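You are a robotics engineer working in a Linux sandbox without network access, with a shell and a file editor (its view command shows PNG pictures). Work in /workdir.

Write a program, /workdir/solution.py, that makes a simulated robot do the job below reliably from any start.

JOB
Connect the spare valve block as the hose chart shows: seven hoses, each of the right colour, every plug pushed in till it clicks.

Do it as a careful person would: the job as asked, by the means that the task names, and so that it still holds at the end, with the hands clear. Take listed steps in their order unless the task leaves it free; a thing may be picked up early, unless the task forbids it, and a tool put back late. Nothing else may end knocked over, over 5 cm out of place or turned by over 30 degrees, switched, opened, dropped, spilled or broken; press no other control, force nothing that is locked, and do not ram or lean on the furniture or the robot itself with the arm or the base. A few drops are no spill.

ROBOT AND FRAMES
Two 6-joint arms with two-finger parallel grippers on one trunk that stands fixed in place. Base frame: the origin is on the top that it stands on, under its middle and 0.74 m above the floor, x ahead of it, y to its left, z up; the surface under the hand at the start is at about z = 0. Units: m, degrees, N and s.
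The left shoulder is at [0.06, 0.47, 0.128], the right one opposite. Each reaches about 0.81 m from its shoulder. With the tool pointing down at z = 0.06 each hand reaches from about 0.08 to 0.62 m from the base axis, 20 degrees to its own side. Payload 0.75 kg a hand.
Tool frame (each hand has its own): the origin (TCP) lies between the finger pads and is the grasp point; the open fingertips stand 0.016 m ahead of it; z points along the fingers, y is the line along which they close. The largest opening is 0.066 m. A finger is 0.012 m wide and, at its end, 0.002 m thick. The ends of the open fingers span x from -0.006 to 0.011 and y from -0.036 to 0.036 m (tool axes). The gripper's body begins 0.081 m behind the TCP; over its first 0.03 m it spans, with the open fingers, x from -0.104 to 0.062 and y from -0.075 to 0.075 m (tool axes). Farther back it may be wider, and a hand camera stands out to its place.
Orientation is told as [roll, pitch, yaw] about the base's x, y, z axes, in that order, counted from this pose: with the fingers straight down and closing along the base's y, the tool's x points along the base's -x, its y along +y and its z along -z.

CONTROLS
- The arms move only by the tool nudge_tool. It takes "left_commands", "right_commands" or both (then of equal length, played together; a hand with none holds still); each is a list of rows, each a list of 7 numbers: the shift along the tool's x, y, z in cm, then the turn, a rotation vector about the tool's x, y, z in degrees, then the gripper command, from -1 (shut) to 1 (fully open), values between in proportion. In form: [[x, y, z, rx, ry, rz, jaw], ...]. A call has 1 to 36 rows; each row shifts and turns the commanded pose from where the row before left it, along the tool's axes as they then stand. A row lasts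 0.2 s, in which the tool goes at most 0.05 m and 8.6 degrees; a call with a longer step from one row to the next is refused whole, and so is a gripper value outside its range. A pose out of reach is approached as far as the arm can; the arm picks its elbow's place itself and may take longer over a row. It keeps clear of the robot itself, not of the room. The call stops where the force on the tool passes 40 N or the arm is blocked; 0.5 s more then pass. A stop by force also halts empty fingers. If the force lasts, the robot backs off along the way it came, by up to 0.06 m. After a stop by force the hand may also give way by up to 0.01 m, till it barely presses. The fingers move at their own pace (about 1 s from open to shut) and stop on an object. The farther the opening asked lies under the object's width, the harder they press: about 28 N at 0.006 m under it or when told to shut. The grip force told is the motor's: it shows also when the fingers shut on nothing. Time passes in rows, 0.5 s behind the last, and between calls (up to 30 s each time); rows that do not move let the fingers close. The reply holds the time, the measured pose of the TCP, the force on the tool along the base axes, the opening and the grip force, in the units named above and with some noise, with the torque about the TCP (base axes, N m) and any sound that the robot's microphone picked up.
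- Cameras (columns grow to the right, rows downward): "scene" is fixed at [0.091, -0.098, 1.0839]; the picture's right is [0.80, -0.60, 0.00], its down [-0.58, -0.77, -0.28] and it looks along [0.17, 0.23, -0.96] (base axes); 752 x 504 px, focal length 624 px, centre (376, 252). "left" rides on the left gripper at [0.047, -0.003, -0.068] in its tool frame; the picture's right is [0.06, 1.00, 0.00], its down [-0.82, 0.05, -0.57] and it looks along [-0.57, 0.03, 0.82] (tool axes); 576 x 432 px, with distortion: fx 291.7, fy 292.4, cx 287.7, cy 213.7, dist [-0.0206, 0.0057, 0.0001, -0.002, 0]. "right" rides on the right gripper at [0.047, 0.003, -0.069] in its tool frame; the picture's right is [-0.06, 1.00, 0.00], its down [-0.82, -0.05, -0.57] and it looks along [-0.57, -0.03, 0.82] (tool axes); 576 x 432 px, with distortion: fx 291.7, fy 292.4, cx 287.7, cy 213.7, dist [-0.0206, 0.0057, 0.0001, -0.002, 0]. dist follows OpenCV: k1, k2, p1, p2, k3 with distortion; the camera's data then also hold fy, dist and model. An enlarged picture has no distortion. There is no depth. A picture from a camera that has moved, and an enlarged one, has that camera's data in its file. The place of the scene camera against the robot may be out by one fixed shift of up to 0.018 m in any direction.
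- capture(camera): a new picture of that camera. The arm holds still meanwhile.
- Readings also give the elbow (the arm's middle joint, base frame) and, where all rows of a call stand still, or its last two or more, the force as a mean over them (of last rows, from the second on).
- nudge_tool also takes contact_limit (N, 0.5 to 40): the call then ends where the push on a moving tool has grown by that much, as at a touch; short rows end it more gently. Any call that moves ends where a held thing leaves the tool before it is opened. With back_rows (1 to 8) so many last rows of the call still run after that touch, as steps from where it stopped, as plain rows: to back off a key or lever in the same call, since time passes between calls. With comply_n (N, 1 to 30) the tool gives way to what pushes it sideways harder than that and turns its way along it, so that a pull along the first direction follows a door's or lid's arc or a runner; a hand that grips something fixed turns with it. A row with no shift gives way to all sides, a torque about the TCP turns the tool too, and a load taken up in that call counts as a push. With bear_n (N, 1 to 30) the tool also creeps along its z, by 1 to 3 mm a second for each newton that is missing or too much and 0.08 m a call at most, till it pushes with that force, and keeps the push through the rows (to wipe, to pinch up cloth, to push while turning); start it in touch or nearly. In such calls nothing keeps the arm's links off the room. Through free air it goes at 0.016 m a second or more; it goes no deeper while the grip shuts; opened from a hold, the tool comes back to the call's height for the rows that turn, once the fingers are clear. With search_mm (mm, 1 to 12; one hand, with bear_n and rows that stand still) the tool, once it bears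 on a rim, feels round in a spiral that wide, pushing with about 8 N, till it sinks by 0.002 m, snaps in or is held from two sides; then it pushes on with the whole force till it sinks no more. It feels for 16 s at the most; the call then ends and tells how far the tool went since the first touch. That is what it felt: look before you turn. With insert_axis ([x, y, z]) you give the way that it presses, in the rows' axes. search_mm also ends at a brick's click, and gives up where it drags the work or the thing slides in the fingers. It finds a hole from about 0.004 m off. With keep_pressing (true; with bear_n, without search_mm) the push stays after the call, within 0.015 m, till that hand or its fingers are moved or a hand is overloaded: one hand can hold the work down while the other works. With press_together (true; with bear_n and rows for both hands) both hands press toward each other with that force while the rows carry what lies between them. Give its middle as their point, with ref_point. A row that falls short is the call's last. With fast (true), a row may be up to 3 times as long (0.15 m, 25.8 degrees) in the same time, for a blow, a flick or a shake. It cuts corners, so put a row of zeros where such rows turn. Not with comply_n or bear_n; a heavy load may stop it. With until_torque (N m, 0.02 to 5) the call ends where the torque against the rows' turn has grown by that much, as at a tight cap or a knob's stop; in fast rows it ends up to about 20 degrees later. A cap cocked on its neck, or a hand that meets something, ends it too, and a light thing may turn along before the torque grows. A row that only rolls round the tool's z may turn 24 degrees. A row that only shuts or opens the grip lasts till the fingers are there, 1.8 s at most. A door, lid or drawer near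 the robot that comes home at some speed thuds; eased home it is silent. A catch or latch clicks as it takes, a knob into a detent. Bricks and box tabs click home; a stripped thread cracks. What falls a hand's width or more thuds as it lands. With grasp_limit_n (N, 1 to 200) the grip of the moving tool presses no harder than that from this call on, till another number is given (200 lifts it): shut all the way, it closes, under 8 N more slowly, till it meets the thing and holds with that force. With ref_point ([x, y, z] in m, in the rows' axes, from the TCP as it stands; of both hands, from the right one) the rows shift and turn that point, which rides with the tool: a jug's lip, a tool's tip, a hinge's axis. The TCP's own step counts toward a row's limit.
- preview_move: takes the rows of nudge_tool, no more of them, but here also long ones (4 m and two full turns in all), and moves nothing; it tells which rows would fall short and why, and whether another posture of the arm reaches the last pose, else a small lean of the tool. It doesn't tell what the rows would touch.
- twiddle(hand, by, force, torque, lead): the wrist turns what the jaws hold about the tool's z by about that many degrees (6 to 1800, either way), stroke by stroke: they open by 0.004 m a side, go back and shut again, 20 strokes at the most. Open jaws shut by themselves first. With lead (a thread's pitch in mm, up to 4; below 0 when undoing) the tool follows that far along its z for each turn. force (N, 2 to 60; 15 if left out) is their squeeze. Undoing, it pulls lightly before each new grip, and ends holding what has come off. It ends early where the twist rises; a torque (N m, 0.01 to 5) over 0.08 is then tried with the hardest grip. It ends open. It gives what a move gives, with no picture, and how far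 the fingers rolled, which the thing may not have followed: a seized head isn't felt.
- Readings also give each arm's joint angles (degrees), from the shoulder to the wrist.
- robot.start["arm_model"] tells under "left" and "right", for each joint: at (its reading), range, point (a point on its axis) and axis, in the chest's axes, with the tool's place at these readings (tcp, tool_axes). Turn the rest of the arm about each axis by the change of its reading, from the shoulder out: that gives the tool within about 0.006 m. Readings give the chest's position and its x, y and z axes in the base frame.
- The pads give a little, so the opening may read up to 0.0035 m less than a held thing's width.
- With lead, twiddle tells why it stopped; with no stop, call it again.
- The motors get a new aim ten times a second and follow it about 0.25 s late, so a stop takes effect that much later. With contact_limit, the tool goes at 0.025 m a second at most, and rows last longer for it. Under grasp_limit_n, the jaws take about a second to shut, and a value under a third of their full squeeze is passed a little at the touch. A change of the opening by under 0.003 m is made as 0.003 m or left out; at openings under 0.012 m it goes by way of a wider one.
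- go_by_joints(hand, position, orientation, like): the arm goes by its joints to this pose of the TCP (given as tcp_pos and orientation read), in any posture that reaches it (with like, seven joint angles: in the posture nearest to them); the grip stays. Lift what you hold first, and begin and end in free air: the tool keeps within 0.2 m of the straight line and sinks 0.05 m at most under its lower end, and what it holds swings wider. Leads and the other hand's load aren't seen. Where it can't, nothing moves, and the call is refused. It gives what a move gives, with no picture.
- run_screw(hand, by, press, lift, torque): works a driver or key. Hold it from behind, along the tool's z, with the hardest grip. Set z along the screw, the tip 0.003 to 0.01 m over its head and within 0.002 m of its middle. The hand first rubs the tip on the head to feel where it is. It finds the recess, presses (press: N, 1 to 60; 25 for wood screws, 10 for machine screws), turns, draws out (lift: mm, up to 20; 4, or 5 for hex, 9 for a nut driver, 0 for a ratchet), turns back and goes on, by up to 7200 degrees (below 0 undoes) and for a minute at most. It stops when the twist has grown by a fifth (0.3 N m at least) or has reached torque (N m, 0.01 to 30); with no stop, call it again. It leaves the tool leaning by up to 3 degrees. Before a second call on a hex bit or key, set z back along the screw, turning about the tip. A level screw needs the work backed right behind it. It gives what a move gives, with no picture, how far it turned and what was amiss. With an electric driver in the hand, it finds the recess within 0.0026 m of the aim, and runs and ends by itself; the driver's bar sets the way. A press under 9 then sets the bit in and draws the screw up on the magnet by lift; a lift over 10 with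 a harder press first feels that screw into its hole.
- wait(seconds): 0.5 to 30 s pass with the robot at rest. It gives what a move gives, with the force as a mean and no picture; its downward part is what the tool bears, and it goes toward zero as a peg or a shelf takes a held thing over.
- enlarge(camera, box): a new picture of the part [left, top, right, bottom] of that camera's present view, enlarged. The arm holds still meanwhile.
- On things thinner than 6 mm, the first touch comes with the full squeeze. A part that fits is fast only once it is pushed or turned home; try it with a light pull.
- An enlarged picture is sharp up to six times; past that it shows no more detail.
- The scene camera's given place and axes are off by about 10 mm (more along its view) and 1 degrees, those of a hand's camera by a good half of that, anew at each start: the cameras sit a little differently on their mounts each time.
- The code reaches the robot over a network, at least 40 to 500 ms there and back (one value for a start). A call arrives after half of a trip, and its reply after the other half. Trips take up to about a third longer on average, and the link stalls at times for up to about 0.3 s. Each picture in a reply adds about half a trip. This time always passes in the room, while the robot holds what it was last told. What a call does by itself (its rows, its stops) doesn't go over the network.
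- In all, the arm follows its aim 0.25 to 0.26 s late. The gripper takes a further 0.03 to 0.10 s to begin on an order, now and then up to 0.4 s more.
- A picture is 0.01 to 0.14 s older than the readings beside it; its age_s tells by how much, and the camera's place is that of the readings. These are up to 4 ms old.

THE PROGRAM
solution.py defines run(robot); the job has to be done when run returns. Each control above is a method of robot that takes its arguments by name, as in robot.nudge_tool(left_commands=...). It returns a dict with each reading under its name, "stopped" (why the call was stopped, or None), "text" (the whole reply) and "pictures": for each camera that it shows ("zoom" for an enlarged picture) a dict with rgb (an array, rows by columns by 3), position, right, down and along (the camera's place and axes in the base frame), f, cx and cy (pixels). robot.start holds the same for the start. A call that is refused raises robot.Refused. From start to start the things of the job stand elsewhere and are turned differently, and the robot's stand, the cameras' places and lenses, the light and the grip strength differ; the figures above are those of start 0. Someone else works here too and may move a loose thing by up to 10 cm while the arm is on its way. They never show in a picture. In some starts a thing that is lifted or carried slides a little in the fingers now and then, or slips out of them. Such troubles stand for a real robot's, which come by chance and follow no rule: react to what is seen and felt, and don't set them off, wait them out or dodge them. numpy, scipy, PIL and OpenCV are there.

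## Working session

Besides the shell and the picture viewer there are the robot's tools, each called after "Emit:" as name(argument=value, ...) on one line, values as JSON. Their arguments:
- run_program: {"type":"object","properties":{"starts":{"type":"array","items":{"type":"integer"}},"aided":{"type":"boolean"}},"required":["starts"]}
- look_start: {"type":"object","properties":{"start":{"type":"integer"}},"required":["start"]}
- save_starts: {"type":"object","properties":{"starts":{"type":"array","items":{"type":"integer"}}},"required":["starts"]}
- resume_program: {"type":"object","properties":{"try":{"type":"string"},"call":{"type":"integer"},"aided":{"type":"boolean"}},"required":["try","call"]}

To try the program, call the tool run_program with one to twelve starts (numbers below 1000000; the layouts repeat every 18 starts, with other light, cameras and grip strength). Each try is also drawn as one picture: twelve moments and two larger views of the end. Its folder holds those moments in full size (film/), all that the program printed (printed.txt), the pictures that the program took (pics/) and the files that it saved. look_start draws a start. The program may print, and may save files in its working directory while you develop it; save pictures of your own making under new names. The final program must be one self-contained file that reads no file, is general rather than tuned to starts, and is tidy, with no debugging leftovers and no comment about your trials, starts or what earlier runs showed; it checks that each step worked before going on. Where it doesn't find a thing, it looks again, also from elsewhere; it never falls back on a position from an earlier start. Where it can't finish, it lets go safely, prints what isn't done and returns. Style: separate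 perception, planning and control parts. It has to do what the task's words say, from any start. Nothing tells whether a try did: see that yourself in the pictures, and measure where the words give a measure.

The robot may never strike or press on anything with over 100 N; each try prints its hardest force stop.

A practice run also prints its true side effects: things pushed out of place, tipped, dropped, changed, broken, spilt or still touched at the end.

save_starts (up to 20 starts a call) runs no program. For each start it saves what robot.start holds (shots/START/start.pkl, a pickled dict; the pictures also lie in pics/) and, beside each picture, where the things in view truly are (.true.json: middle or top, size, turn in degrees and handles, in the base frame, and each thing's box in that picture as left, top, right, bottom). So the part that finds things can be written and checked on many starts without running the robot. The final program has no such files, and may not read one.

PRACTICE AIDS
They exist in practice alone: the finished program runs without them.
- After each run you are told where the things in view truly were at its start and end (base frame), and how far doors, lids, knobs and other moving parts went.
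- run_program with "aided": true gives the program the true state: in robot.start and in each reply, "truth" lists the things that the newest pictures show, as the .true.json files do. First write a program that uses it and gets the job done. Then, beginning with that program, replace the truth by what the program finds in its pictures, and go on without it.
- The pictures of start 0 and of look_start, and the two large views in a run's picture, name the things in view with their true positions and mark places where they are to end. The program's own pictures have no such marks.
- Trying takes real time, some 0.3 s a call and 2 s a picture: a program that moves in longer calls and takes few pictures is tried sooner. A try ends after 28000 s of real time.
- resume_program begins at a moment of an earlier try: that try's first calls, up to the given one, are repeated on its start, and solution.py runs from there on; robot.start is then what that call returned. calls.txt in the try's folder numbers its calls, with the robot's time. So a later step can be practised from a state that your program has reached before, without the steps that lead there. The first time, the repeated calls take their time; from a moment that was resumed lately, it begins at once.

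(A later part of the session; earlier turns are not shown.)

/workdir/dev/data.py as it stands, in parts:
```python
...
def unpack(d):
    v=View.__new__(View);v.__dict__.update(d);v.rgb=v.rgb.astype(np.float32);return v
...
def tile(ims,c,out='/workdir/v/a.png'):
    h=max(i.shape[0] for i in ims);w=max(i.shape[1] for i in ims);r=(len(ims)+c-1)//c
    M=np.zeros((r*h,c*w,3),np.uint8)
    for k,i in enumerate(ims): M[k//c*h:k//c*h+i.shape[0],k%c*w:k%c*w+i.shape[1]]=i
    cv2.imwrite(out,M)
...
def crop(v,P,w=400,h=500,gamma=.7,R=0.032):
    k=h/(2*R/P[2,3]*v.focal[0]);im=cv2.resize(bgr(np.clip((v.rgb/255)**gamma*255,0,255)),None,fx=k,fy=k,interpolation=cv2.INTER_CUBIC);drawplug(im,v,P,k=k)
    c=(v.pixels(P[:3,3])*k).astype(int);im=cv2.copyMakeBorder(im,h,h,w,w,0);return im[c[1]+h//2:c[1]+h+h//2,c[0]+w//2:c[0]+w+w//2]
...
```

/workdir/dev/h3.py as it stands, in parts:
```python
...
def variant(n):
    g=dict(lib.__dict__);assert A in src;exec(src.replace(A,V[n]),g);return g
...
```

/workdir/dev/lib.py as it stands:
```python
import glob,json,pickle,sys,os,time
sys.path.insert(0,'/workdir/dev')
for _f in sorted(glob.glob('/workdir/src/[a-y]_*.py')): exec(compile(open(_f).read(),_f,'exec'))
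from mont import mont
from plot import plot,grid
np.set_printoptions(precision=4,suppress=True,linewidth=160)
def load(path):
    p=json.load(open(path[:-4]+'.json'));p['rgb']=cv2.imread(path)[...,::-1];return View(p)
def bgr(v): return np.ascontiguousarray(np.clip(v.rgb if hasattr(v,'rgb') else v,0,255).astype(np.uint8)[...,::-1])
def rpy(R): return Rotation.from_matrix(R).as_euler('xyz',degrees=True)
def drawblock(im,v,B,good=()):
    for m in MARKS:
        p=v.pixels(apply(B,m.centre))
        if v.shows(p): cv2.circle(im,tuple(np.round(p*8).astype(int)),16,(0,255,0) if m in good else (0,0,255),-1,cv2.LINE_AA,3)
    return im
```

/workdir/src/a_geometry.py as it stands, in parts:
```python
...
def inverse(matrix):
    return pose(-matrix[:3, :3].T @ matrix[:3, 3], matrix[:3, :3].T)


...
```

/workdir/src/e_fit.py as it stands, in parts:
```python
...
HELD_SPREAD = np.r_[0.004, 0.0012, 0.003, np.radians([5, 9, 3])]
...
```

```bash
cd /workdir/dev && cat > h5.py <<'EOF'
from h3 import *
I=pickle.load(open('/tmp/held/index.pk','rb'));G={n:variant(n) for n in ('old','base','base2')}
gs=[pickle.load(open(f'/tmp/held/{i:03d}.pkl','rb'))['pre']['guess'] for i,o in enumerate(I) if o['port']=='E'][:40:8]
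ims=[]
for f,sunk in (('521',0),('533',0.005)):
    v=load(f'/workdir/runs/039_start43/pics/{f}_zoom.png')
    for n in G:
        res=[G[n]['fit_plug'](v,g,HELD_SPREAD,sunk) for g in gs]
        print(f,n,[(tuple((P[:3,3]*1000).round(1).tolist()),round(q,2)) for P,q in res])
        ims.append(crop(v,res[0][0],w=330,h=460,gamma=.55,R=0.024))
tile(ims,3)
EOF
python h5.py
cat > h6.py <<'EOF'
from h3 import *
g=variant('base')
for run in sys.argv[1:]:
    D=pickle.load(open(f'/workdir/runs/{run}/data.pkl','rb'));res={}
    for i,d in enumerate(D):
        if d['tag']!='fit': continue
        kind=[k for k in ('LYING','PORT','RAISED','HELD') if np.allclose(d['spread'],globals()[k+'_SPREAD'])][0]
        if kind in('HELD','RAISED'): continue
        P,q=g['fit_plug'](unpack(d['v']),d['guess'],d['spread'],d['sunk']);e=(inverse(d['P'])@P)[:3,3]*1000
        res.setdefault(kind,[]).append((np.linalg.norm(e),q-d['q'],q))
        if np.linalg.norm(e)>1.5: print('   ',run,i,kind,e.round(1),'q %.2f -> %.2f'%(d['q'],q))
    print(run,{k:(len(v),np.percentile(np.array(v)[:,0],[50,90]).round(2),np.percentile(np.array(v)[:,1],[0,50]).round(3),np.min(np.array(v)[:,2]).round(2)) for k,v in res.items()},flush=True)
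EOF
(OMP_NUM_THREADS=1 python h6.py 038_start30 038_start33 038_start36 032_start27 > /tmp/m1.txt & OMP_NUM_THREADS=1 python h6.py 038_start41 038_start35 032_start29 032_start21 >/tmp/m2.txt; wait); cat /tmp/m1.txt /tmp/m2.txt
```

```text
521 old [((5.6, 0.0, 102.1), 0.17), ((4.8, -0.8, 90.9), 0.17), ((-10.0, -7.3, 86.3), 0.13), ((4.8, -0.7, 91.2), 0.16), ((-5.1, -17.8, 98.9), 0.11)]
521 base [((5.1, -1.2, 96.3), 0.21), ((5.1, -1.2, 96.0), 0.19), ((-14.0, -14.2, 87.7), 0.12), ((5.1, -1.1, 96.3), 0.2), ((-5.1, -18.0, 97.1), 0.11)]
521 base2 [((5.1, -1.2, 96.5), 0.22), ((5.0, -1.2, 95.9), 0.2), ((-11.2, -9.6, 84.2), 0.11), ((5.1, -1.1, 96.5), 0.21), ((-4.0, -8.8, 103.2), 0.08)]
533 old [((5.0, -1.2, 95.6), 0.23), ((4.1, -0.4, 88.2), 0.21), ((-5.5, -16.9, 95.8), 0.17), ((4.9, -0.3, 96.6), 0.22), ((-5.5, -18.5, 96.6), 0.17)]
533 base [((5.1, -1.2, 96.2), 0.26), ((5.0, -1.2, 95.4), 0.24), ((-11.3, -14.3, 85.6), 0.12), ((5.0, -1.2, 95.5), 0.25), ((-5.5, -17.9, 96.4), 0.16)]
533 base2 [((5.1, -1.2, 96.3), 0.27), ((5.0, -1.2, 95.5), 0.24), ((-11.4, -14.2, 86.1), 0.12), ((5.0, -1.2, 96.0), 0.26), ((-5.5, -17.8, 96.6), 0.15)]
038_start30 {'LYING': (30, array([0.1 , 0.43]), array([-0.032, -0.014]), np.float64(0.31)), 'PORT': (33, array([0.07, 0.16]), array([-0.024, -0.001]), np.float64(0.3))}
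    038_start33 70 LYING [-0.1  0.   1.5] q 0.37 -> 0.36
    038_start33 116 LYING [-0.3 -0.1  2.1] q 0.35 -> 0.33
038_start33 {'LYING': (28, array([0.13, 0.68]), array([-0.032, -0.013]), np.float64(0.33)), 'PORT': (29, array([0.06, 0.17]), array([-0.027, -0.013]), np.float64(0.35))}
    038_start36 73 LYING [ 1.1 -0.  -2.1] q 0.35 -> 0.32
038_start36 {'LYING': (30, array([0.08, 0.38]), array([-0.031, -0.014]), np.float64(0.3)), 'PORT': (35, array([0.06, 0.19]), array([-0.028, -0.006]), np.float64(0.34))}
    032_start27 70 LYING [ 1.3 -0.  -2.8] q 0.30 -> 0.29
032_start27 {'LYING': (28, array([0.13, 0.39]), array([-0.033, -0.013]), np.float64(0.29)), 'PORT': (28, array([0.06, 0.18]), array([-0.014, -0.005]), np.float64(0.3))}
    038_start41 53 LYING [-0.2 -0.2  2.8] q 0.33 -> 0.32
038_start41 {'LYING': (32, array([0.14, 0.38]), array([-0.038, -0.013]), np.float64(0.32)), 'PORT': (31, array([0.05, 0.19]), array([-0.029, -0.017]), np.float64(0.38))}
    038_start35 2 LYING [ 0.1 -0.2  1.7] q 0.35 -> 0.35
    038_start35 137 LYING [ 0.1 -0.   1.8] q 0.36 -> 0.36
038_start35 {'LYING': (28, array([0.15, 1.29]), array([-0.033, -0.012]), np.float64(0.33)), 'PORT': (30, array([0.08, 0.18]), array([-0.024, -0.009]), np.float64(0.33))}
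    032_start29 14 LYING [-0.1 -0.   1.5] q 0.32 -> 0.33
    032_start29 37 LYING [ 0.9  0.  -2. ] q 0.35 -> 0.35
    032_start29 70 LYING [ 1.3 -0.1 -2.9] q 0.34 -> 0.33
032_start29 {'LYING': (28, array([0.16, 1.25]), array([-0.026, -0.008]), np.float64(0.29)), 'PORT': (29, array([0.1 , 0.18]), array([-0.019, -0.008]), np.float64(0.28))}
    032_start21 163 LYING [ 0.3 -0.   1.6] q 0.37 -> 0.37
032_start21 {'LYING': (32, array([0.07, 0.8 ]), array([-0.036, -0.009]), np.float64(0.32)), 'PORT': (29, array([0.06, 0.14]), array([-0.02 ,  0.002]), np.float64(0.33))}
```

View /workdir/v/a.png

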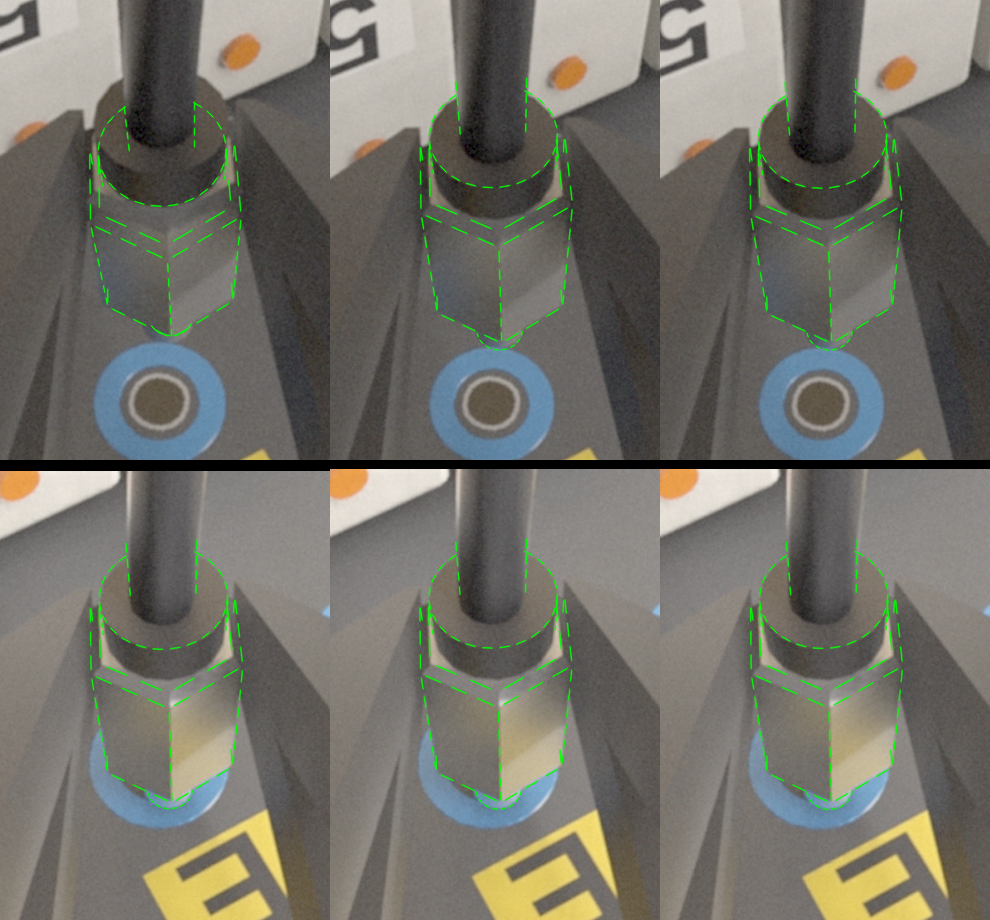

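```bash
cd /workdir; wc -l src/*; cat src/e_fit.py
```

```text
    7 src/0_head.txt
   84 src/a_geometry.py
  100 src/b_view.py
  141 src/c_block.py
  104 src/d_plugs.py
  170 src/e_fit.py
  152 src/f_trace.py
   78 src/g_chart.py
  106 src/k_plan.py
   83 src/m_kin.py
  228 src/n_arm.py
  281 src/p_hand.py
  222 src/r_job.py
 1756 total
# ----------------------------------------------------------------------------
# Perception: a plug's exact pose, from its edges in a close picture
# ----------------------------------------------------------------------------

HEX_HALF, HEX_FLAT, CHAMFER = 0.01136, 0.007, 0.00093
STEM_TIP, STEM_RADIUS = 0.02486, 0.00293
COLLAR_END, COLLAR_RADIUS = -0.0165, 0.00573
HOSE_RADIUS = 0.0029
RING_INNER, RING_OUTER = 0.0055, 0.009
EDGE_BINS = 12
OUTLINE_SCALE = 0.986  # blurred edges show a plug slightly smaller, and so farther off, than it is
LYING_SPREAD = np.r_[0.003, 0.003, 0.002, np.radians([5, 5, 7])]
RAISED_SPREAD = np.r_[0.003, 0.002, 0.003, np.radians([10, 14, 7])]
HELD_SPREAD = np.r_[0.004, 0.0012, 0.003, np.radians([5, 9, 3])]
PORT_SPREAD = np.r_[0.004, 0.0015, 0.0015, np.radians([15, 4, 4])]
GOOD_FIT = 0.19
FINE_STEP = np.array([4e-5] * 3 + [2e-3] * 3)


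def round_x(x, radius, angles):
    return np.stack(np.broadcast_arrays(x, radius * np.cos(angles), radius * np.sin(angles)), -1)


def inside_plug(points):
    x, radius = points[..., 0], np.hypot(points[..., 1], points[..., 2])
    flats = np.abs(points @ round_x(0.0, 1.0, np.radians([0, 60, 120])).T).max(-1)
    body = flats < HEX_FLAT - np.maximum(0, abs(x) - HEX_HALF + CHAMFER)
    stem = (x < STEM_TIP) & (radius < STEM_RADIUS - np.maximum(0, x - STEM_TIP + CHAMFER))
    rear = radius < np.where(x > COLLAR_END, COLLAR_RADIUS, HOSE_RADIUS)
    return np.where(x > HEX_HALF, stem, np.where(x > -HEX_HALF, body, rear))


def plug_edges(eye):
    """Points and tangents of the edges and outlines that show from a place in the plug's frame."""
    def hexagon(x, flat):
        return round_x(x, flat / np.cos(np.pi / 6), np.radians(np.arange(30, 391, 60)))
    rims = [hexagon(side * (HEX_HALF - cut), HEX_FLAT - CHAMFER + cut) for cut in (CHAMFER, 0) for side in (-1, 1)]
    lines = [np.linspace(rims[0][k], rims[1][k], 7) for k in range(6)]
    lines += [np.linspace(rim[k], rim[k + 1], 4) for rim in rims[:2] for k in range(6)]
    lines += [np.linspace(rim[k], rim[k + 1], 3) for rim in rims[2:] for k in range(6)]
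    lines.append(round_x(COLLAR_END, COLLAR_RADIUS, np.linspace(0, 2 * np.pi, 25)))
    toward, distance = np.arctan2(eye[2], eye[1]), max(np.hypot(eye[1], eye[2]), 0.01)
    for start, end, radius in ((HEX_HALF, STEM_TIP - CHAMFER, STEM_RADIUS), (COLLAR_END, -HEX_HALF, COLLAR_RADIUS),
                               (COLLAR_END - 0.008, COLLAR_END, HOSE_RADIUS)):
        grazing = np.arccos(radius / distance)
        lines += [round_x(np.linspace(start, end, 5), radius, toward + side * grazing) for side in (-1, 1)]
    cut = CHAMFER if STEM_TIP - eye[0] > distance else 0.0
    lines.append(round_x(STEM_TIP - cut, STEM_RADIUS - CHAMFER + cut, toward + np.linspace(-1.5, 1.5, 9)))
    points = np.vstack([(line[1:] + line[:-1]) / 2 for line in lines])
    tangents = np.vstack([line[1:] - line[:-1] for line in lines])
    rays = (eye - points) / np.linalg.norm(eye - points, axis=1)[:, None]
    sight_lines = points[:, None] * [1, 1.03, 1.03] + rays[:, None] * np.arange(0.001, 0.04, 0.001)[:, None]
    shown = ~inside_plug(sight_lines).any(1)
    return points[shown], tangents[shown]


class EdgeMap:
    """Edge strength by direction around a point, resampled to a fixed number of cells to the millimetre."""

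    STEP, HALF = 0.00016, 0.036

    def __init__(self, view, centre):
        along = unit(centre)
        right = unit(np.cross([0, 1, 0], along))
        self.axes, self.distance = np.array([right, np.cross(along, right), along]), np.linalg.norm(centre)
        grid = plane_grid(centre, *self.axes[:2], self.HALF, self.HALF, self.STEP)
        logs = cv2.GaussianBlur(log_colour(view.sample(grid)[0]), (0, 0), 1.3)
        dx, dy = (cv2.Sobel(logs, cv2.CV_32F, *order, scale=0.125) for order in ((1, 0), (0, 1)))
        xx, xy, yy = (dx * dx).mean(-1), (dx * dy).mean(-1), (dy * dy).mean(-1)
        angle, strength = 0.5 * np.arctan2(2 * xy, xx - yy), np.sqrt(xx + yy)
        floor = 3 * np.median(strength) + 0.004
        strength /= floor + cv2.dilate(strength, disc(3))
        self.maps = [strength ** 2 * np.abs(np.cos(angle - np.pi * k / EDGE_BINS)) ** 12 for k in range(EDGE_BINS)]

    def blurred(self, sigma):
        return np.array([cv2.GaussianBlur(m, (0, 0), sigma / self.STEP) for m in self.maps])

    def cells(self, points):
        points = points @ self.axes.T
        return (points[..., :2] / points[..., 2:] * self.distance + self.HALF) / self.STEP


def fit_plug(view, guess, spread, sunk=0.0):
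    """The pose in the camera of a plug near the guess, its stem so far in a port, and how well it matches (0 to 1)."""
    edges = EdgeMap(view, guess[:3, 3])
    coarse, *finer = [edges.blurred(sigma) for sigma in (0.0005, 0.0003, 0.00017, 0.0001)]
    random = np.random.default_rng(0)

    def placed(sixes, roll):
        tilt = Rotation.from_rotvec(sixes[..., 3:] * [0, 1, 1])
        spin = Rotation.from_rotvec((sixes[..., 3:4] + roll) * [1, 0, 0])
        return guess[:3, :3] @ (tilt * spin).as_matrix(), apply(guess, sixes[..., :3])

    def rate(sixes, roll, maps):
        rotation, centre = placed(sixes.mean(0), roll)
        points, tangents = plug_edges(-centre @ rotation)
        points, tangents = (part[points[:, 0] <= STEM_TIP - sunk] for part in (points, tangents))
        run = edges.cells((points + tangents) @ rotation.T + centre) - edges.cells(points @ rotation.T + centre)
        bins = np.rint(np.arctan2(run[:, 0], -run[:, 1]) / np.pi * EDGE_BINS).astype(int) % EDGE_BINS
        rotations, centres = placed(sixes, roll)
        cells = edges.cells(points @ rotations.transpose(0, 2, 1) + centres[:, None])
        cells = np.clip(np.rint(cells).astype(int), 0, maps.shape[1] - 1)
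        return maps[bins, cells[..., 1], cells[..., 0]].mean(1) * np.exp(-0.01 * ((sixes / spread) ** 2).sum(1))

    def refine(mean, covariance, roll, maps, rounds):
        for _ in range(rounds):
            sixes = random.multivariate_normal(mean, covariance, 400)
            scores = rate(sixes, roll, maps)
            elite = sixes[np.argsort(-scores)[:40]]
            mean, covariance = elite.mean(0), 1.5 * np.cov(elite.T) + np.diag(FINE_STEP ** 2)
        return scores.max(), mean, covariance, roll
    seeds = []
    for roll in np.radians([0.0, 30.0]):
        sixes = random.normal(size=(12000, 6)) * spread
        scores = rate(sixes, roll, coarse)
        for _ in range(4):
            seed = sixes[np.argmax(scores)]
            seeds.append(refine(seed, np.diag((spread / 3) ** 2), roll, finer[0], 4))
            scores[np.linalg.norm((sixes - seed) / spread, axis=1) < 1.2] = 0
    for maps, keep in zip(finer[1:], (3, 1)):
        seeds = [refine(*seed[1:], maps, 5) for seed in sorted(seeds, key=lambda s: -s[0])[:keep]]
    score, mean, _, roll = seeds[0]
    rotation, centre = placed(mean, roll)
    return pose(centre * OUTLINE_SCALE, rotation), float(score)


def fit_loose_plug(view, flat):
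    """The frame of a plug that seemed to lie flat on the table, though it may be raised along the line of sight."""
    ray = view.camera[:3, 3] - flat[:3, 3]
    best, quality = fit_plug(view, inverse(view.camera) @ flat, LYING_SPREAD)
    for height in (0.008, 0.018, 0.028, 0.04):
        raised = fit_plug(view, inverse(view.camera) @ pose(ray * height / ray[2]) @ flat, RAISED_SPREAD)
        if raised[1] > max(quality + 0.03, GOOD_FIT):
            best, quality = raised
    frame = unrolled(view.camera @ best)
    return frame if quality > GOOD_FIT and frame[2, 3] > PLUG_HEIGHT + 0.005 else flat


def fit_ring(view, mouth):
    """A port's frame in the camera, moved to where the upper arc of its blue ring is seen; None if it isn't."""
    blue, step = cv2.GaussianBlur(view.rgb[..., 2] - view.rgb[..., 0], (0, 0), 1.0), 0.00025
    patch = view.sample(apply(mouth, plane_grid(0, np.eye(3)[1], UP, 0.018, 0.018, step)), blue)[0]
    _, y, z = np.moveaxis(plane_grid(0, np.eye(3)[1], UP, 0.011, 0.011, step), -1, 0)
    radius = np.hypot(y, z)
    band = ((radius > RING_INNER) & (radius < RING_OUTER)).astype(np.float32)
    found = peak(np.nan_to_num(cv2.matchTemplate(patch, band, cv2.TM_CCOEFF_NORMED,
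                                                 mask=((z > -0.002) & (radius < 0.011)).astype(np.float32))))
    if found is None or found[1] < 0.6:
        return None
    shift = np.r_[0.0, found[0] * step - 0.007]
    angles, offsets = np.radians(np.arange(-15, 196, 7.5)), np.arange(-0.001, 0.00101, 0.00004)
    profiles, seen = view.sample(apply(mouth, shift + round_x(0.0, RING_OUTER + offsets, angles[:, None])), blue)
    fall = np.maximum(-np.gradient(profiles, axis=1), 1e-6) ** 3
    rim = apply(mouth, shift + round_x(0.0, RING_OUTER + fall @ offsets / fall.sum(1), angles))[seen.all(1)]
    eye, rays = inverse(mouth)[:3, 3], rim @ mouth[:3, :3]

    def misfit(centre):
        hits = eye + rays * ((centre[0] - eye[0]) / rays[:, :1])
        return np.r_[(np.linalg.norm(hits - centre, axis=1) - RING_OUTER) / 0.00008, centre[0] / 0.001]
    return mouth @ pose(least_squares(misfit, shift, loss="soft_l1", x_scale=0.001).x)


def port_is_empty(view, mouth):
    """Whether the port with this frame in the camera shows the whole of its blue ring."""
    mouth = fit_ring(view, mouth)
    if mouth is None:
        return False
    radii, angles = np.array([[0.8], [1.2]]) * RING_OUTER, np.radians(np.arange(0, 360, 15))
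    (ring, face), seen = view.sample(apply(mouth, round_x(0.0, radii, angles)), blueness(view.rgb))
    return bool(seen.all() and ring.min() > (ring[3:10].mean() + face[3:10].mean()) / 2)
```

```bash
cd /workdir; cat src/r_job.py
```

```text
# ----------------------------------------------------------------------------
# The job
# ----------------------------------------------------------------------------

# Places to survey the table from, in groups; a later group is used only if the earlier ones leave no good choice.
HOSE_VIEWS = ([(0.25, 0.16), (0.26, 0.29)], [(0.27, 0.42)], [(0.2, 0.23), (0.4, 0.24), (0.4, 0.37)],
              [(0.3, 0.53), (0.26, 0.03)])
TAIL_VIEWS = ([(0.23, 0.12), (0.23, 0.23)], [(0.28, 0.34), (0.28, 0.01), (0.32, 0.17)])
ATTEMPTS = 5
DOUBTFUL, LAST_RESORT = 2.4, 3.6


class Job:
    """The order of the work, and what is known of the ports: which plugs are home and which only started."""

    def __init__(self, robot):
        self.robot = robot
        self.hands = [Hand(robot, "left"), Hand(robot, "right")]
        self.active = self.hands[0]
        self.chart = {}
        self.home, self.started = set(), {}
        self.last_seen, self.misses, self.route = {}, [], []

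    @property
    def filled(self):
        return self.home | set(self.started)

    def use(self, hand):
        """Make this the working hand, with the other one out of its way."""
        if hand is not self.active:
            self.active.park()
            self.active = hand
        if hand.block is None:
            hand.calibrate()

    def hand_for(self, lower):
        return self.hands[int(PORTS[lower][1] + PORTS[self.chart[lower][0]][1] < 0)]

    def prepare(self):
        """Calibrate both hands while the block is bare, and read the chart with whichever camera can."""
        for hand in self.hands[::-1]:
            try:
                self.use(hand)
                self.chart = self.chart or next(filter(None, map(read_chart, hand.chart_views())), {})
            except Setback as setback:
                print(f"preparing the {hand.side} hand: {setback}")
        if not self.chart:
            self.active.park()
            self.chart = read_chart(View(self.robot.capture(camera="scene")["pictures"]["scene"])) or {}

    def look_for(self, hand, views, choose):
        """Survey the table, from more places if need be, till a choice can be made among its plugs."""
        survey = Survey(hand.block, self.filled)
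        roots = {port: colour for port, (upper, colour) in self.chart.items()
                 if port in self.filled and upper not in self.filled}
        for places in views:
            for place in places:
                hand.survey(survey, *place)
            tails, free = sort_plugs(survey, roots, self.last_seen)
            self.last_seen.update({port: apply(inverse(hand.block), plug.centre) for port, plug in tails.items()})
            cost, plug = min(choose(survey, tails, free), key=lambda option: option[0], default=(np.inf, None))
            if cost < (np.inf if places is views[-1] else 1.2 + 0.6 * views.index(places)):
                return plug
        raise Setback("no plug was found that the hand can take")

    def best_grip(self, hand, frame, route):
        """Cost and lean of the best grip on a plug that lets the arm go along its route; no lean if there is none."""
        above = hand.chain.within_reach(viewing_pose(frame))
        options = [(DOUBTFUL if clearance(above, hand.block) > 0.006 else np.inf, None)]
        for rank, lean in enumerate(LEANS):
            tool = frame @ grip_pose(lean)
            room = min(clearance(pose(height * UP) @ tool, hand.block) for height in (0.0, 0.045))
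            carried = hand.along(route(frame), inverse(grip_pose(lean)))
            if room > 0.006 and np.isfinite(hand.ease(above, tool, *carried)):
                options.append((0.1 * rank + 2 * ramp(room, 0.025, 0.006), lean))
        return min(options, key=lambda option: option[0])

    def lean_for(self, hand, frame, route):
        lean = self.best_grip(hand, frame, route)[1]
        if lean is None:
            raise Setback("the hand has no room to take hold")
        return lean

    def misses_at(self, plug):
        return sum(np.linalg.norm(place - plug.centre) < 0.02 for place in self.misses)

    def grip_cost(self, hand, plug, route):
        return self.best_grip(hand, plug.frame, route)[0] + 1.2 * self.misses_at(plug)

    def fetch_hose(self, hand, port):
        """Take a free hose of the port's colour by one plug, and lay it out before the port."""
        ports = [name for name in self.chart if self.hand_for(name) is hand]
        mouth, tail = hand.mouth(port), tail_places(hand.block, ports, hand.sign)[port]
        colour = self.chart[port][1]

        def route(frame):
            return laying_route(frame, mouth, tail, hand)

        def plugs(survey, _, free):
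            return [(self.grip_cost(hand, plug, route) + hose_cost(survey, plug, course, hand.sign), plug)
                    for plug, course in free if plug.colour == colour]

        def plugs_or_drags(survey, tails, free):
            drags = [Drag(survey, course, steps, hand.sign)
                     for plug, course in free if plug.colour == colour for steps in (3, 6)]
            return plugs(survey, tails, free) + [
                (LAST_RESORT + self.grip_cost(hand, drag, drag.route) + 1.5 * survey.crowding(drag.frame), drag)
                for drag in drags]
        choice = self.look_for(hand, HOSE_VIEWS, plugs_or_drags)
        if isinstance(choice, Drag):
            self.drag(hand, choice)
            choice = self.look_for(hand, HOSE_VIEWS, plugs)
        self.take(hand, choice, route)
        self.route = rising_route(mouth)

    def drag(self, hand, drag):
        """Shift a hose whose plugs cannot be gripped where they lie."""
        self.misses.append(drag.centre)
        lean = self.lean_for(hand, drag.frame, drag.route)
        hand.travel(pose(0.045 * UP) @ drag.frame @ grip_pose(lean))
        hand.pick(drag.frame, lean, widths=HOSE_WIDTHS)
        self.route = [drag.frame] + drag.route(drag.frame)
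        hand.go(*hand.along(self.route[1:], hand.held), still=1, shift=0.015)
        hand.let_go()

    def fetch_tail(self, hand, lower):
        """Take the loose end of the hose in a lower port, and bring it round to its upper port."""
        root, mouth = seated_frame(hand.block, lower), hand.mouth(self.chart[lower][0])

        def route(frame):
            return looping_route(frame, root, mouth, hand)

        def choose(_, tails, __):
            return [(self.grip_cost(hand, tails[lower], route), tails[lower])] if lower in tails else []
        self.take(hand, self.look_for(hand, TAIL_VIEWS, choose), route)

    def take(self, hand, plug, route):
        """Pick a plug up and carry it along its route."""
        missed = self.misses_at(plug)
        self.misses.append(plug.centre)
        frame, crowding = hand.sight(plug, self.filled)
        lean = self.lean_for(hand, frame, route)
        frame = hand.locate(frame, lean)
        hand.pick(frame, lean, narrow=(crowding > 0.5) != (missed % 2 == 1))
        self.misses.pop()
        self.route = [pose(0.005 * UP) @ frame] + route(frame)
        hand.carry(*hand.along(self.route[1:], hand.held), still=1)

    def connect(self, lower, port):
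        """One attempt to get a plug of the hose that belongs to a lower port home in one of its two ports."""
        hand = self.hand_for(lower)
        try:
            self.use(hand)
            if port in self.started:
                hand.return_to(self.started[port][0])
            else:
                (self.fetch_hose if port == lower else self.fetch_tail)(hand, lower)
                self.started[port] = hand.start_plug(hand.rolled(hand.mouth(port)))
            hand.push_home(*self.started[port])
            self.home.add(port)
            hand.confirm(self.started.pop(port)[0])
            hand.let_go()
        except Setback as setback:
            print(f"port {port}: {setback}")
            if isinstance(setback, FellOut):
                self.started.pop(port, None)
                self.home.discard(port)
            self.recover()

    def recover(self):
        """Take what the working hand still holds back to the start of its route, let go and lift the hand clear."""
        hand = self.active
        try:
            if hand.holding:
                plug = hand.tool @ hand.held
                nearest = np.argmin([np.linalg.norm(frame[:3, 3] - plug[:3, 3]) for frame in self.route])
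                drawn = pose(-0.03 * plug[:3, 0] * (nearest > 0)) @ hand.tool
                hand.go(drawn, *hand.along(self.route[nearest::-1], hand.held), still=1, shift=0.03)
        except Setback as setback:
            print(f"putting a plug down: {setback}")
        try:
            hand.let_go()
        except Setback as setback:
            print(f"lifting the hand: {setback}")

    def work(self):
        """Fill the lower row, then the upper one, each hand from the middle of the block outward."""
        lowers = sorted(self.chart, key=lambda name: (-self.hand_for(name).sign, abs(PORTS[name][1])))
        uppers = sorted(lowers, key=lambda name: (self.hand_for(name).sign, abs(PORTS[self.chart[name][0]][1])))
        steps = 2 * [(lower, lower) for lower in lowers] + 2 * [(lower, self.chart[lower][0]) for lower in uppers]
        for lower, port in 2 * steps:
            for _ in range(ATTEMPTS):
                if port not in self.home and (port == lower or lower in self.home):
                    self.connect(lower, port)

    def finish(self):
        """Withdraw the working hand and tell what is left undone."""
        for _ in range(2):
            try:
                self.active.park()
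                break
            except Setback as setback:
                print(f"withdrawing the hand: {setback}")
                self.recover()
        if not self.chart:
            print("Not done: the hose chart could not be read, so no hose is connected.")
        elif self.home != set(PORTS):
            print("Not done: no plug is home in port " + ", ".join(sorted(set(PORTS) - self.home)) + ".")
        else:
            hoses = [f"{lower}-{upper} {colour}" for lower, (upper, colour) in self.chart.items()]
            print("Done: " + ", ".join(hoses) + ".")


def run(robot):
    job = Job(robot)
    try:
        job.prepare()
        job.work()
    except (Setback, robot.Refused, ValueError, cv2.error) as error:
        print(f"The work had to stop: {error}")
        job.recover()
    job.finish()
```

```bash
cd /workdir; cat src/p_hand.py
```

```text
# ----------------------------------------------------------------------------
# Control: what one hand does with a plug
# ----------------------------------------------------------------------------

TRAVEL_HEIGHT = 0.17
PICK_GAP, NARROW_GAP, RELEASE_GAP, HOSE_GAP = 0.027, 0.0215, 0.026, 0.0068
PLUG_WIDTHS, HOSE_WIDTHS = (0.0125, 0.0175), (0.002, 0.0085)
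STARTED_DEPTH, HOME_DEPTH, FULL_DEPTH = 0.0035, 0.0127, 0.0135
PUSH_POSE = pose([-0.015, 0, -0.003]) @ grip_pose(18.0)
SHOVES = (20.0, 26.0, 32.0, 32.0)

# Tool position, roll, pitch and yaw for the left hand: in the base frame for the search, else in the block's.
SEARCH_VIEWS = (([0.24, 0.10, 0.16], 0, -50, -22), ([0.22, 0.03, 0.14], 0, -45, 0), ([0.22, -0.02, 0.14], -10, -30, 0),
                ([0.2, 0.15, 0.2], 0, -35, -35), ([0.2, 0.08, 0.2], 0, -60, -10), ([0.2, 0.2, 0.2], 0, -55, 0))
BLOCK_VIEWS = (([-0.14, 0.15, 0.09], 0, -20, -40), ([-0.11, 0.06, 0.14], 0, -8, 0), ([-0.09, 0.03, 0.08], -20, -35, 0),
               ([-0.12, 0.05, 0.06], 10, -40, 20), ([-0.14, 0.04, 0.1], 0, -45, -5))
CHART_VIEWS = (([-0.07, 0.08, 0.26], 0, -57, -12), ([-0.11, 0.02, 0.27], 0, -57, 0), ([-0.1, 0.17, 0.25], 0, -60, -25))


def camera_pose(position, roll, pitch, yaw, sign):
    """A tool pose given for the left hand, mirrored for the right one."""
    return pose(np.multiply(position, [1, sign, 1]), euler(roll * sign, pitch, yaw * sign) @ TOOL_DOWN)


def at_depth(mouth, depth):
    """The frame of a plug whose tip is so deep in a port."""
    return mouth @ pose([depth - STEM_TIP, 0, 0])


def depth_in(mouth, plug):
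    return apply(inverse(mouth) @ plug, [STEM_TIP, 0, 0])[0]


class FellOut(Setback):
    """A plug that had been started in a port is no longer in it."""


class Hand(Arm):
    """An arm that knows where the block is (`block`) and how a plug sits in its fingers (`held`)."""

    def __init__(self, robot, side):
        super().__init__(robot, side)
        self.block = None
        self.held = None

    @property
    def holding(self):
        return self.held is not None and self.gap > HOSE_WIDTHS[0]

    @property
    def holding_plug(self):
        return self.holding and self.gap > HOSE_WIDTHS[1]

    def overhead(self, tool):
        return self.chain.within_reach(pose(max(0.0, TRAVEL_HEIGHT - tool[2, 3]) * UP) @ tool)

    def travel(self, target, still=2):
        """Go to a pose by way of a height that clears the block, through the middle of the arm's range if need be."""
        up, over = self.overhead(self.tool), self.overhead(target)
        try:
            self.go(up, over, target, still=still)
        except OutOfReach:
            self.go(up, camera_pose([0.28, 0.25, 0.22], 0, 0, -60, self.sign), over, target, still=still)

    def park(self):
        self.travel(camera_pose([0.2, 0.42, 0.3], 0, 0, -20, self.sign), still=0)

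    def calibrate(self):
        """Find the block, then learn the arm's errors from several views of it."""
        calibration = Calibration(self)
        for position, *angles in SEARCH_VIEWS:
            target = camera_pose(position, *angles, self.sign)
            if not calibration.sightings and np.isfinite(self.ease(target)):
                self.go(target, still=2)
                calibration.add(self.look())
        if not calibration.sightings:
            raise Setback("the valve block was not found")
        for position, *angles in BLOCK_VIEWS:
            targets = (calibration.block @ camera_pose(np.add(position, [0, aside, 0]), *angles, self.sign)
                       for aside in np.arange(0, 0.11, 0.02))
            target = next((target for target in targets if self.ease(target) > 0), None)
            if target is not None and len(calibration.sightings) < 5:
                self.go(target, still=2)
                calibration.add(self.look())
        if len(calibration.sightings) < 3:
            raise Setback("too few views of the valve block")
        self.block = calibration.block

    def ease(self, *waypoints):
        """Degrees by which the elbow stays more bent than 40 at the last waypoint; very low if out of reach."""
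        try:
            return np.degrees(self.solve(waypoints, 0.06, 20.0)[-1][ELBOW]) - 40.0
        except OutOfReach:
            return -np.inf

    def mouth(self, port):
        return self.block @ pose(PORTS[port])

    def survey(self, survey, place, aside):
        """Add a view of the strip of table whose outer edge lies this far to the hand's side of the block's middle."""
        self.jaw = 1.0
        aside += self.block[1, 3] * self.sign - 0.045
        self.travel(self.chain.within_reach(camera_pose([place, aside, 0.25], 0, 0, -90, self.sign)))
        survey.add(self.look())

    def chart_views(self):
        for position, *angles in CHART_VIEWS:
            target = self.block @ camera_pose(position, *angles, self.sign)
            if self.ease(target) > -20:
                self.travel(target)
                yield self.look()

    def sight(self, plug, filled):
        """Look at a plug again from above, as it may be moved or raised. Returns its frame and how crowded it lies."""
        self.travel(self.chain.within_reach(viewing_pose(plug.frame)))
        near = Survey(self.block, filled)
        near.add(self.look(), 0.2)
        offsets = [np.linalg.norm(p.centre - plug.centre) + 0.0004 * abs(wrap(p.yaw - plug.yaw))
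                   if p.colour == plug.colour and p.score > 0.6 else np.inf for p in near.plugs]
        if min(offsets, default=np.inf) > 0.03:
            raise Setback("the plug is no longer where it was seen")
        plug = near.plugs[int(np.argmin(offsets))]
        return fit_loose_plug(self.zoom(plug.centre, 0.04), plug.frame), near.crowding(plug.frame)

    def locate(self, frame, lean):
        """Look at a plug from just above the grip. Returns its exact frame."""
        self.jaw = jaw_for(PICK_GAP)
        self.go(pose(0.045 * UP) @ frame @ grip_pose(lean), still=2)
        view = self.zoom(frame[:3, 3], 0.035)
        fitted, quality = fit_plug(view, inverse(view.camera) @ frame, LYING_SPREAD)
        if quality < GOOD_FIT:
            raise Setback("the plug's outline was not found")
        frame = unrolled(view.camera @ fitted)
        if frame[2, 3] < PLUG_HEIGHT + 0.003:
            return level(np.r_[frame[:2, 3], max(frame[2, 3], PLUG_HEIGHT)], heading(frame[:3, 0]))
        return frame

    def pick(self, frame, lean, narrow=False, widths=PLUG_WIDTHS):
        """Lower the fingers on both sides of a plug or hose, and close them on it."""
        target = frame @ grip_pose(lean)
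        self.jaw = jaw_for(NARROW_GAP if narrow else PICK_GAP)
        self.go(pose(0.025 * UP) @ target, still=3, shift=0.01)
        stopped = self.creep([pose(height * UP) @ target for height in (0.017, 0.012, 0.004, 0.0005, 0.0005)])
        if stopped or np.linalg.norm(difference(self.tool, target)[:3]) > 0.006:
            raise Setback("the fingers did not get down to the table")
        self.grip(0.0)
        self.send([], still=1)
        if not widths[0] < self.gap < widths[1]:
            raise Setback(f"the fingers closed to an unexpected {self.gap * 1000:.1f} mm")
        self.held = inverse(grip_pose(lean))

    def along(self, route, held):
        """The tool poses that take a plug, held in this way, along a route as nearly as the arm can."""
        return [self.chain.within_reach(frame @ inverse(held)) for frame in route]

    def carry(self, *tools, still=0, shift=0.03):
        self.go(*tools, still=still, shift=shift)
        if not self.holding_plug:
            raise Setback("the plug has left the fingers")

    def examine(self, mouth, guess, spread):
        """A close picture of a plug at a port. Returns the port's frame and the plug's as they are seen."""
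        view = self.zoom(apply(guess, [0.012, 0, 0]), 0.033)
        port = inverse(view.camera) @ unrolled(mouth)
        if self.held is None and port_is_empty(view, port):
            raise FellOut("the plug is not in the port")
        fitted, quality = fit_plug(view, inverse(view.camera) @ guess, spread, max(0.0, depth_in(mouth, guess)))
        if quality < GOOD_FIT:
            raise Setback("the plug's outline was not found at the port")
        ring = fit_ring(view, port)
        if ring is not None:
            mouth = pose((view.camera @ ring)[:3, 3], mouth[:3, :3])
        return mouth, unrolled(view.camera @ fitted, guess[:3, 2])

    def rolled(self, mouth):
        """A port's frame with the least roll about its axis that leaves the arm bent enough to push."""
        mouths = [mouth @ level([0, 0, 0], 0, -roll * self.sign) for roll in range(0, 26, 5)]
        eases = [self.ease(m @ pose([-0.06, 0, 0.06]) @ inverse(self.held), m @ inverse(self.held)) for m in mouths]
        return mouths[np.argmax(np.minimum(eases, 8.0))]

    def start_plug(self, mouth):
        """Line the held plug up with a port and slide its stem in. Returns the port's frame and the depth."""
        self.clicked = False
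        for height in (0.0, 0.0007, -0.0007, 0.0):
            self.carry(at_depth(mouth, -0.035) @ inverse(self.held), shift=0.015)
            for _ in range(3):
                self.carry(at_depth(mouth, -0.018) @ inverse(self.held), still=2, shift=0.012)
                before = self.held
                mouth, _ = self.check_hold(mouth)
                if np.linalg.norm(difference(self.held, before)[3:]) < np.radians(8):
                    break
            self.slide_in(mouth @ pose(height * UP))
            if self.clicked:
                return mouth, FULL_DEPTH
            mouth, plug = self.check_hold(mouth)
            off_axis = np.linalg.norm(apply(inverse(mouth) @ plug, [HEX_HALF, 0, 0])[1:])
            if depth_in(mouth, plug) > STARTED_DEPTH and off_axis < 0.0025:
                return mouth, depth_in(mouth, plug)
        raise Setback("the plug did not enter the port")

    def check_hold(self, mouth):
        """Measure how the plug sits in the fingers. Returns the port's frame and the plug's."""
        if not self.holding_plug:
            raise Setback("the plug has left the fingers")
        mouth, plug = self.examine(mouth, self.tool @ self.held, HELD_SPREAD)
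        self.held = inverse(self.tool) @ plug
        return mouth, plug

    def slide_in(self, mouth):
        """Push the stem gently into the port, as far as the seal."""
        depths = (-0.013, -0.009, -0.006, -0.0035, -0.0015)
        stopped = self.creep([at_depth(mouth, depth) @ inverse(self.held) for depth in depths])
        for step in range(0 if stopped else 14):
            stopped = self.press(mouth, apply(self.held, [0.012, 0, 0]), 1.2, 0.001)
            depth = depth_in(mouth, self.tool @ self.held)
            if stopped or depth > 0.0065 or np.linalg.norm(self.force) > 33 or (step > 8 and depth < 0.002):
                break
        self.relax()

    def return_to(self, mouth):
        """Bring the empty hand back behind a plug that has been started in a port."""
        self.grip(RELEASE_GAP)
        self.travel(at_depth(mouth, -0.002) @ PUSH_POSE)
        self.clicked = False

    def inspect(self, mouth, depth):
        """Let go of a plug that is about so deep in a port and look at it. Returns the port's frame and the plug's."""
        self.held = None
        self.grip(RELEASE_GAP)
        self.go(at_depth(mouth, depth - 0.009) @ PUSH_POSE, still=1, shift=0.01)
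        return self.examine(mouth, at_depth(mouth, depth), PORT_SPREAD)

    def push_collar(self, mouth, plug, shove):
        """Take the hose loosely behind a plug's collar and push on the collar, ever harder, till there is a click."""
        collar = apply(plug, [COLLAR_END, 0, 0])
        contact = pose(collar, mouth[:3, :3]) @ pose([-COLLAR_END, 0, 0]) @ PUSH_POSE
        self.creep([pose(-0.005 * mouth[:3, 0]) @ contact])
        self.grip(HOSE_GAP)
        self.creep([pose(-back * mouth[:3, 0]) @ contact for back in (0.002, 0.0)])
        point = apply(inverse(self.tool), collar) * [1, 0, 1]
        for step in range(10):
            blocked = self.press(mouth, point, 3.5, 0.0) and not self.lost_hold
            if blocked or self.clicked or (step > 1 and np.linalg.norm(self.force) > 26):
                break
        if not blocked and not self.clicked:
            self.press(mouth, point, shove, 0.003)
        self.relax()

    def push_home(self, mouth, depth):
        """Push a started plug in till it clicks, or till it is seen at its full depth after several pushes."""
        for pushes, shove in enumerate(SHOVES):
            if self.clicked:
                return
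            mouth, plug = self.inspect(mouth, depth)
            depth = depth_in(mouth, plug)
            if depth > HOME_DEPTH and pushes > 1:
                return
            self.push_collar(mouth, plug, shove)
        if not self.clicked:
            raise Setback("the plug did not click home")

    def confirm(self, mouth):
        """Check that a plug that has clicked is all the way in, and push it on if it is not."""
        mouth, plug = self.inspect(mouth, FULL_DEPTH)
        for shove in (5.0, SHOVES[0]):
            if depth_in(mouth, plug) <= HOME_DEPTH:
                self.clicked = False
                self.push_collar(mouth, plug, shove)
                mouth, plug = self.inspect(mouth, FULL_DEPTH)
        if depth_in(mouth, plug) <= HOME_DEPTH:
            raise Setback("the plug has clicked and goes no deeper, but it is not seen at its full depth")

    def let_go(self):
        """Open the fingers a little and draw them out of whatever lies around them."""
        self.held = None
        self.grip(max(RELEASE_GAP, self.gap))
        tool = self.tool
        drawn = pose(-0.025 * unit(tool[:3, 2] * [0, 1, 1])) @ tool
        self.go(drawn, self.chain.within_reach(pose(0.07 * UP) @ tool), shift=0.02)
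```

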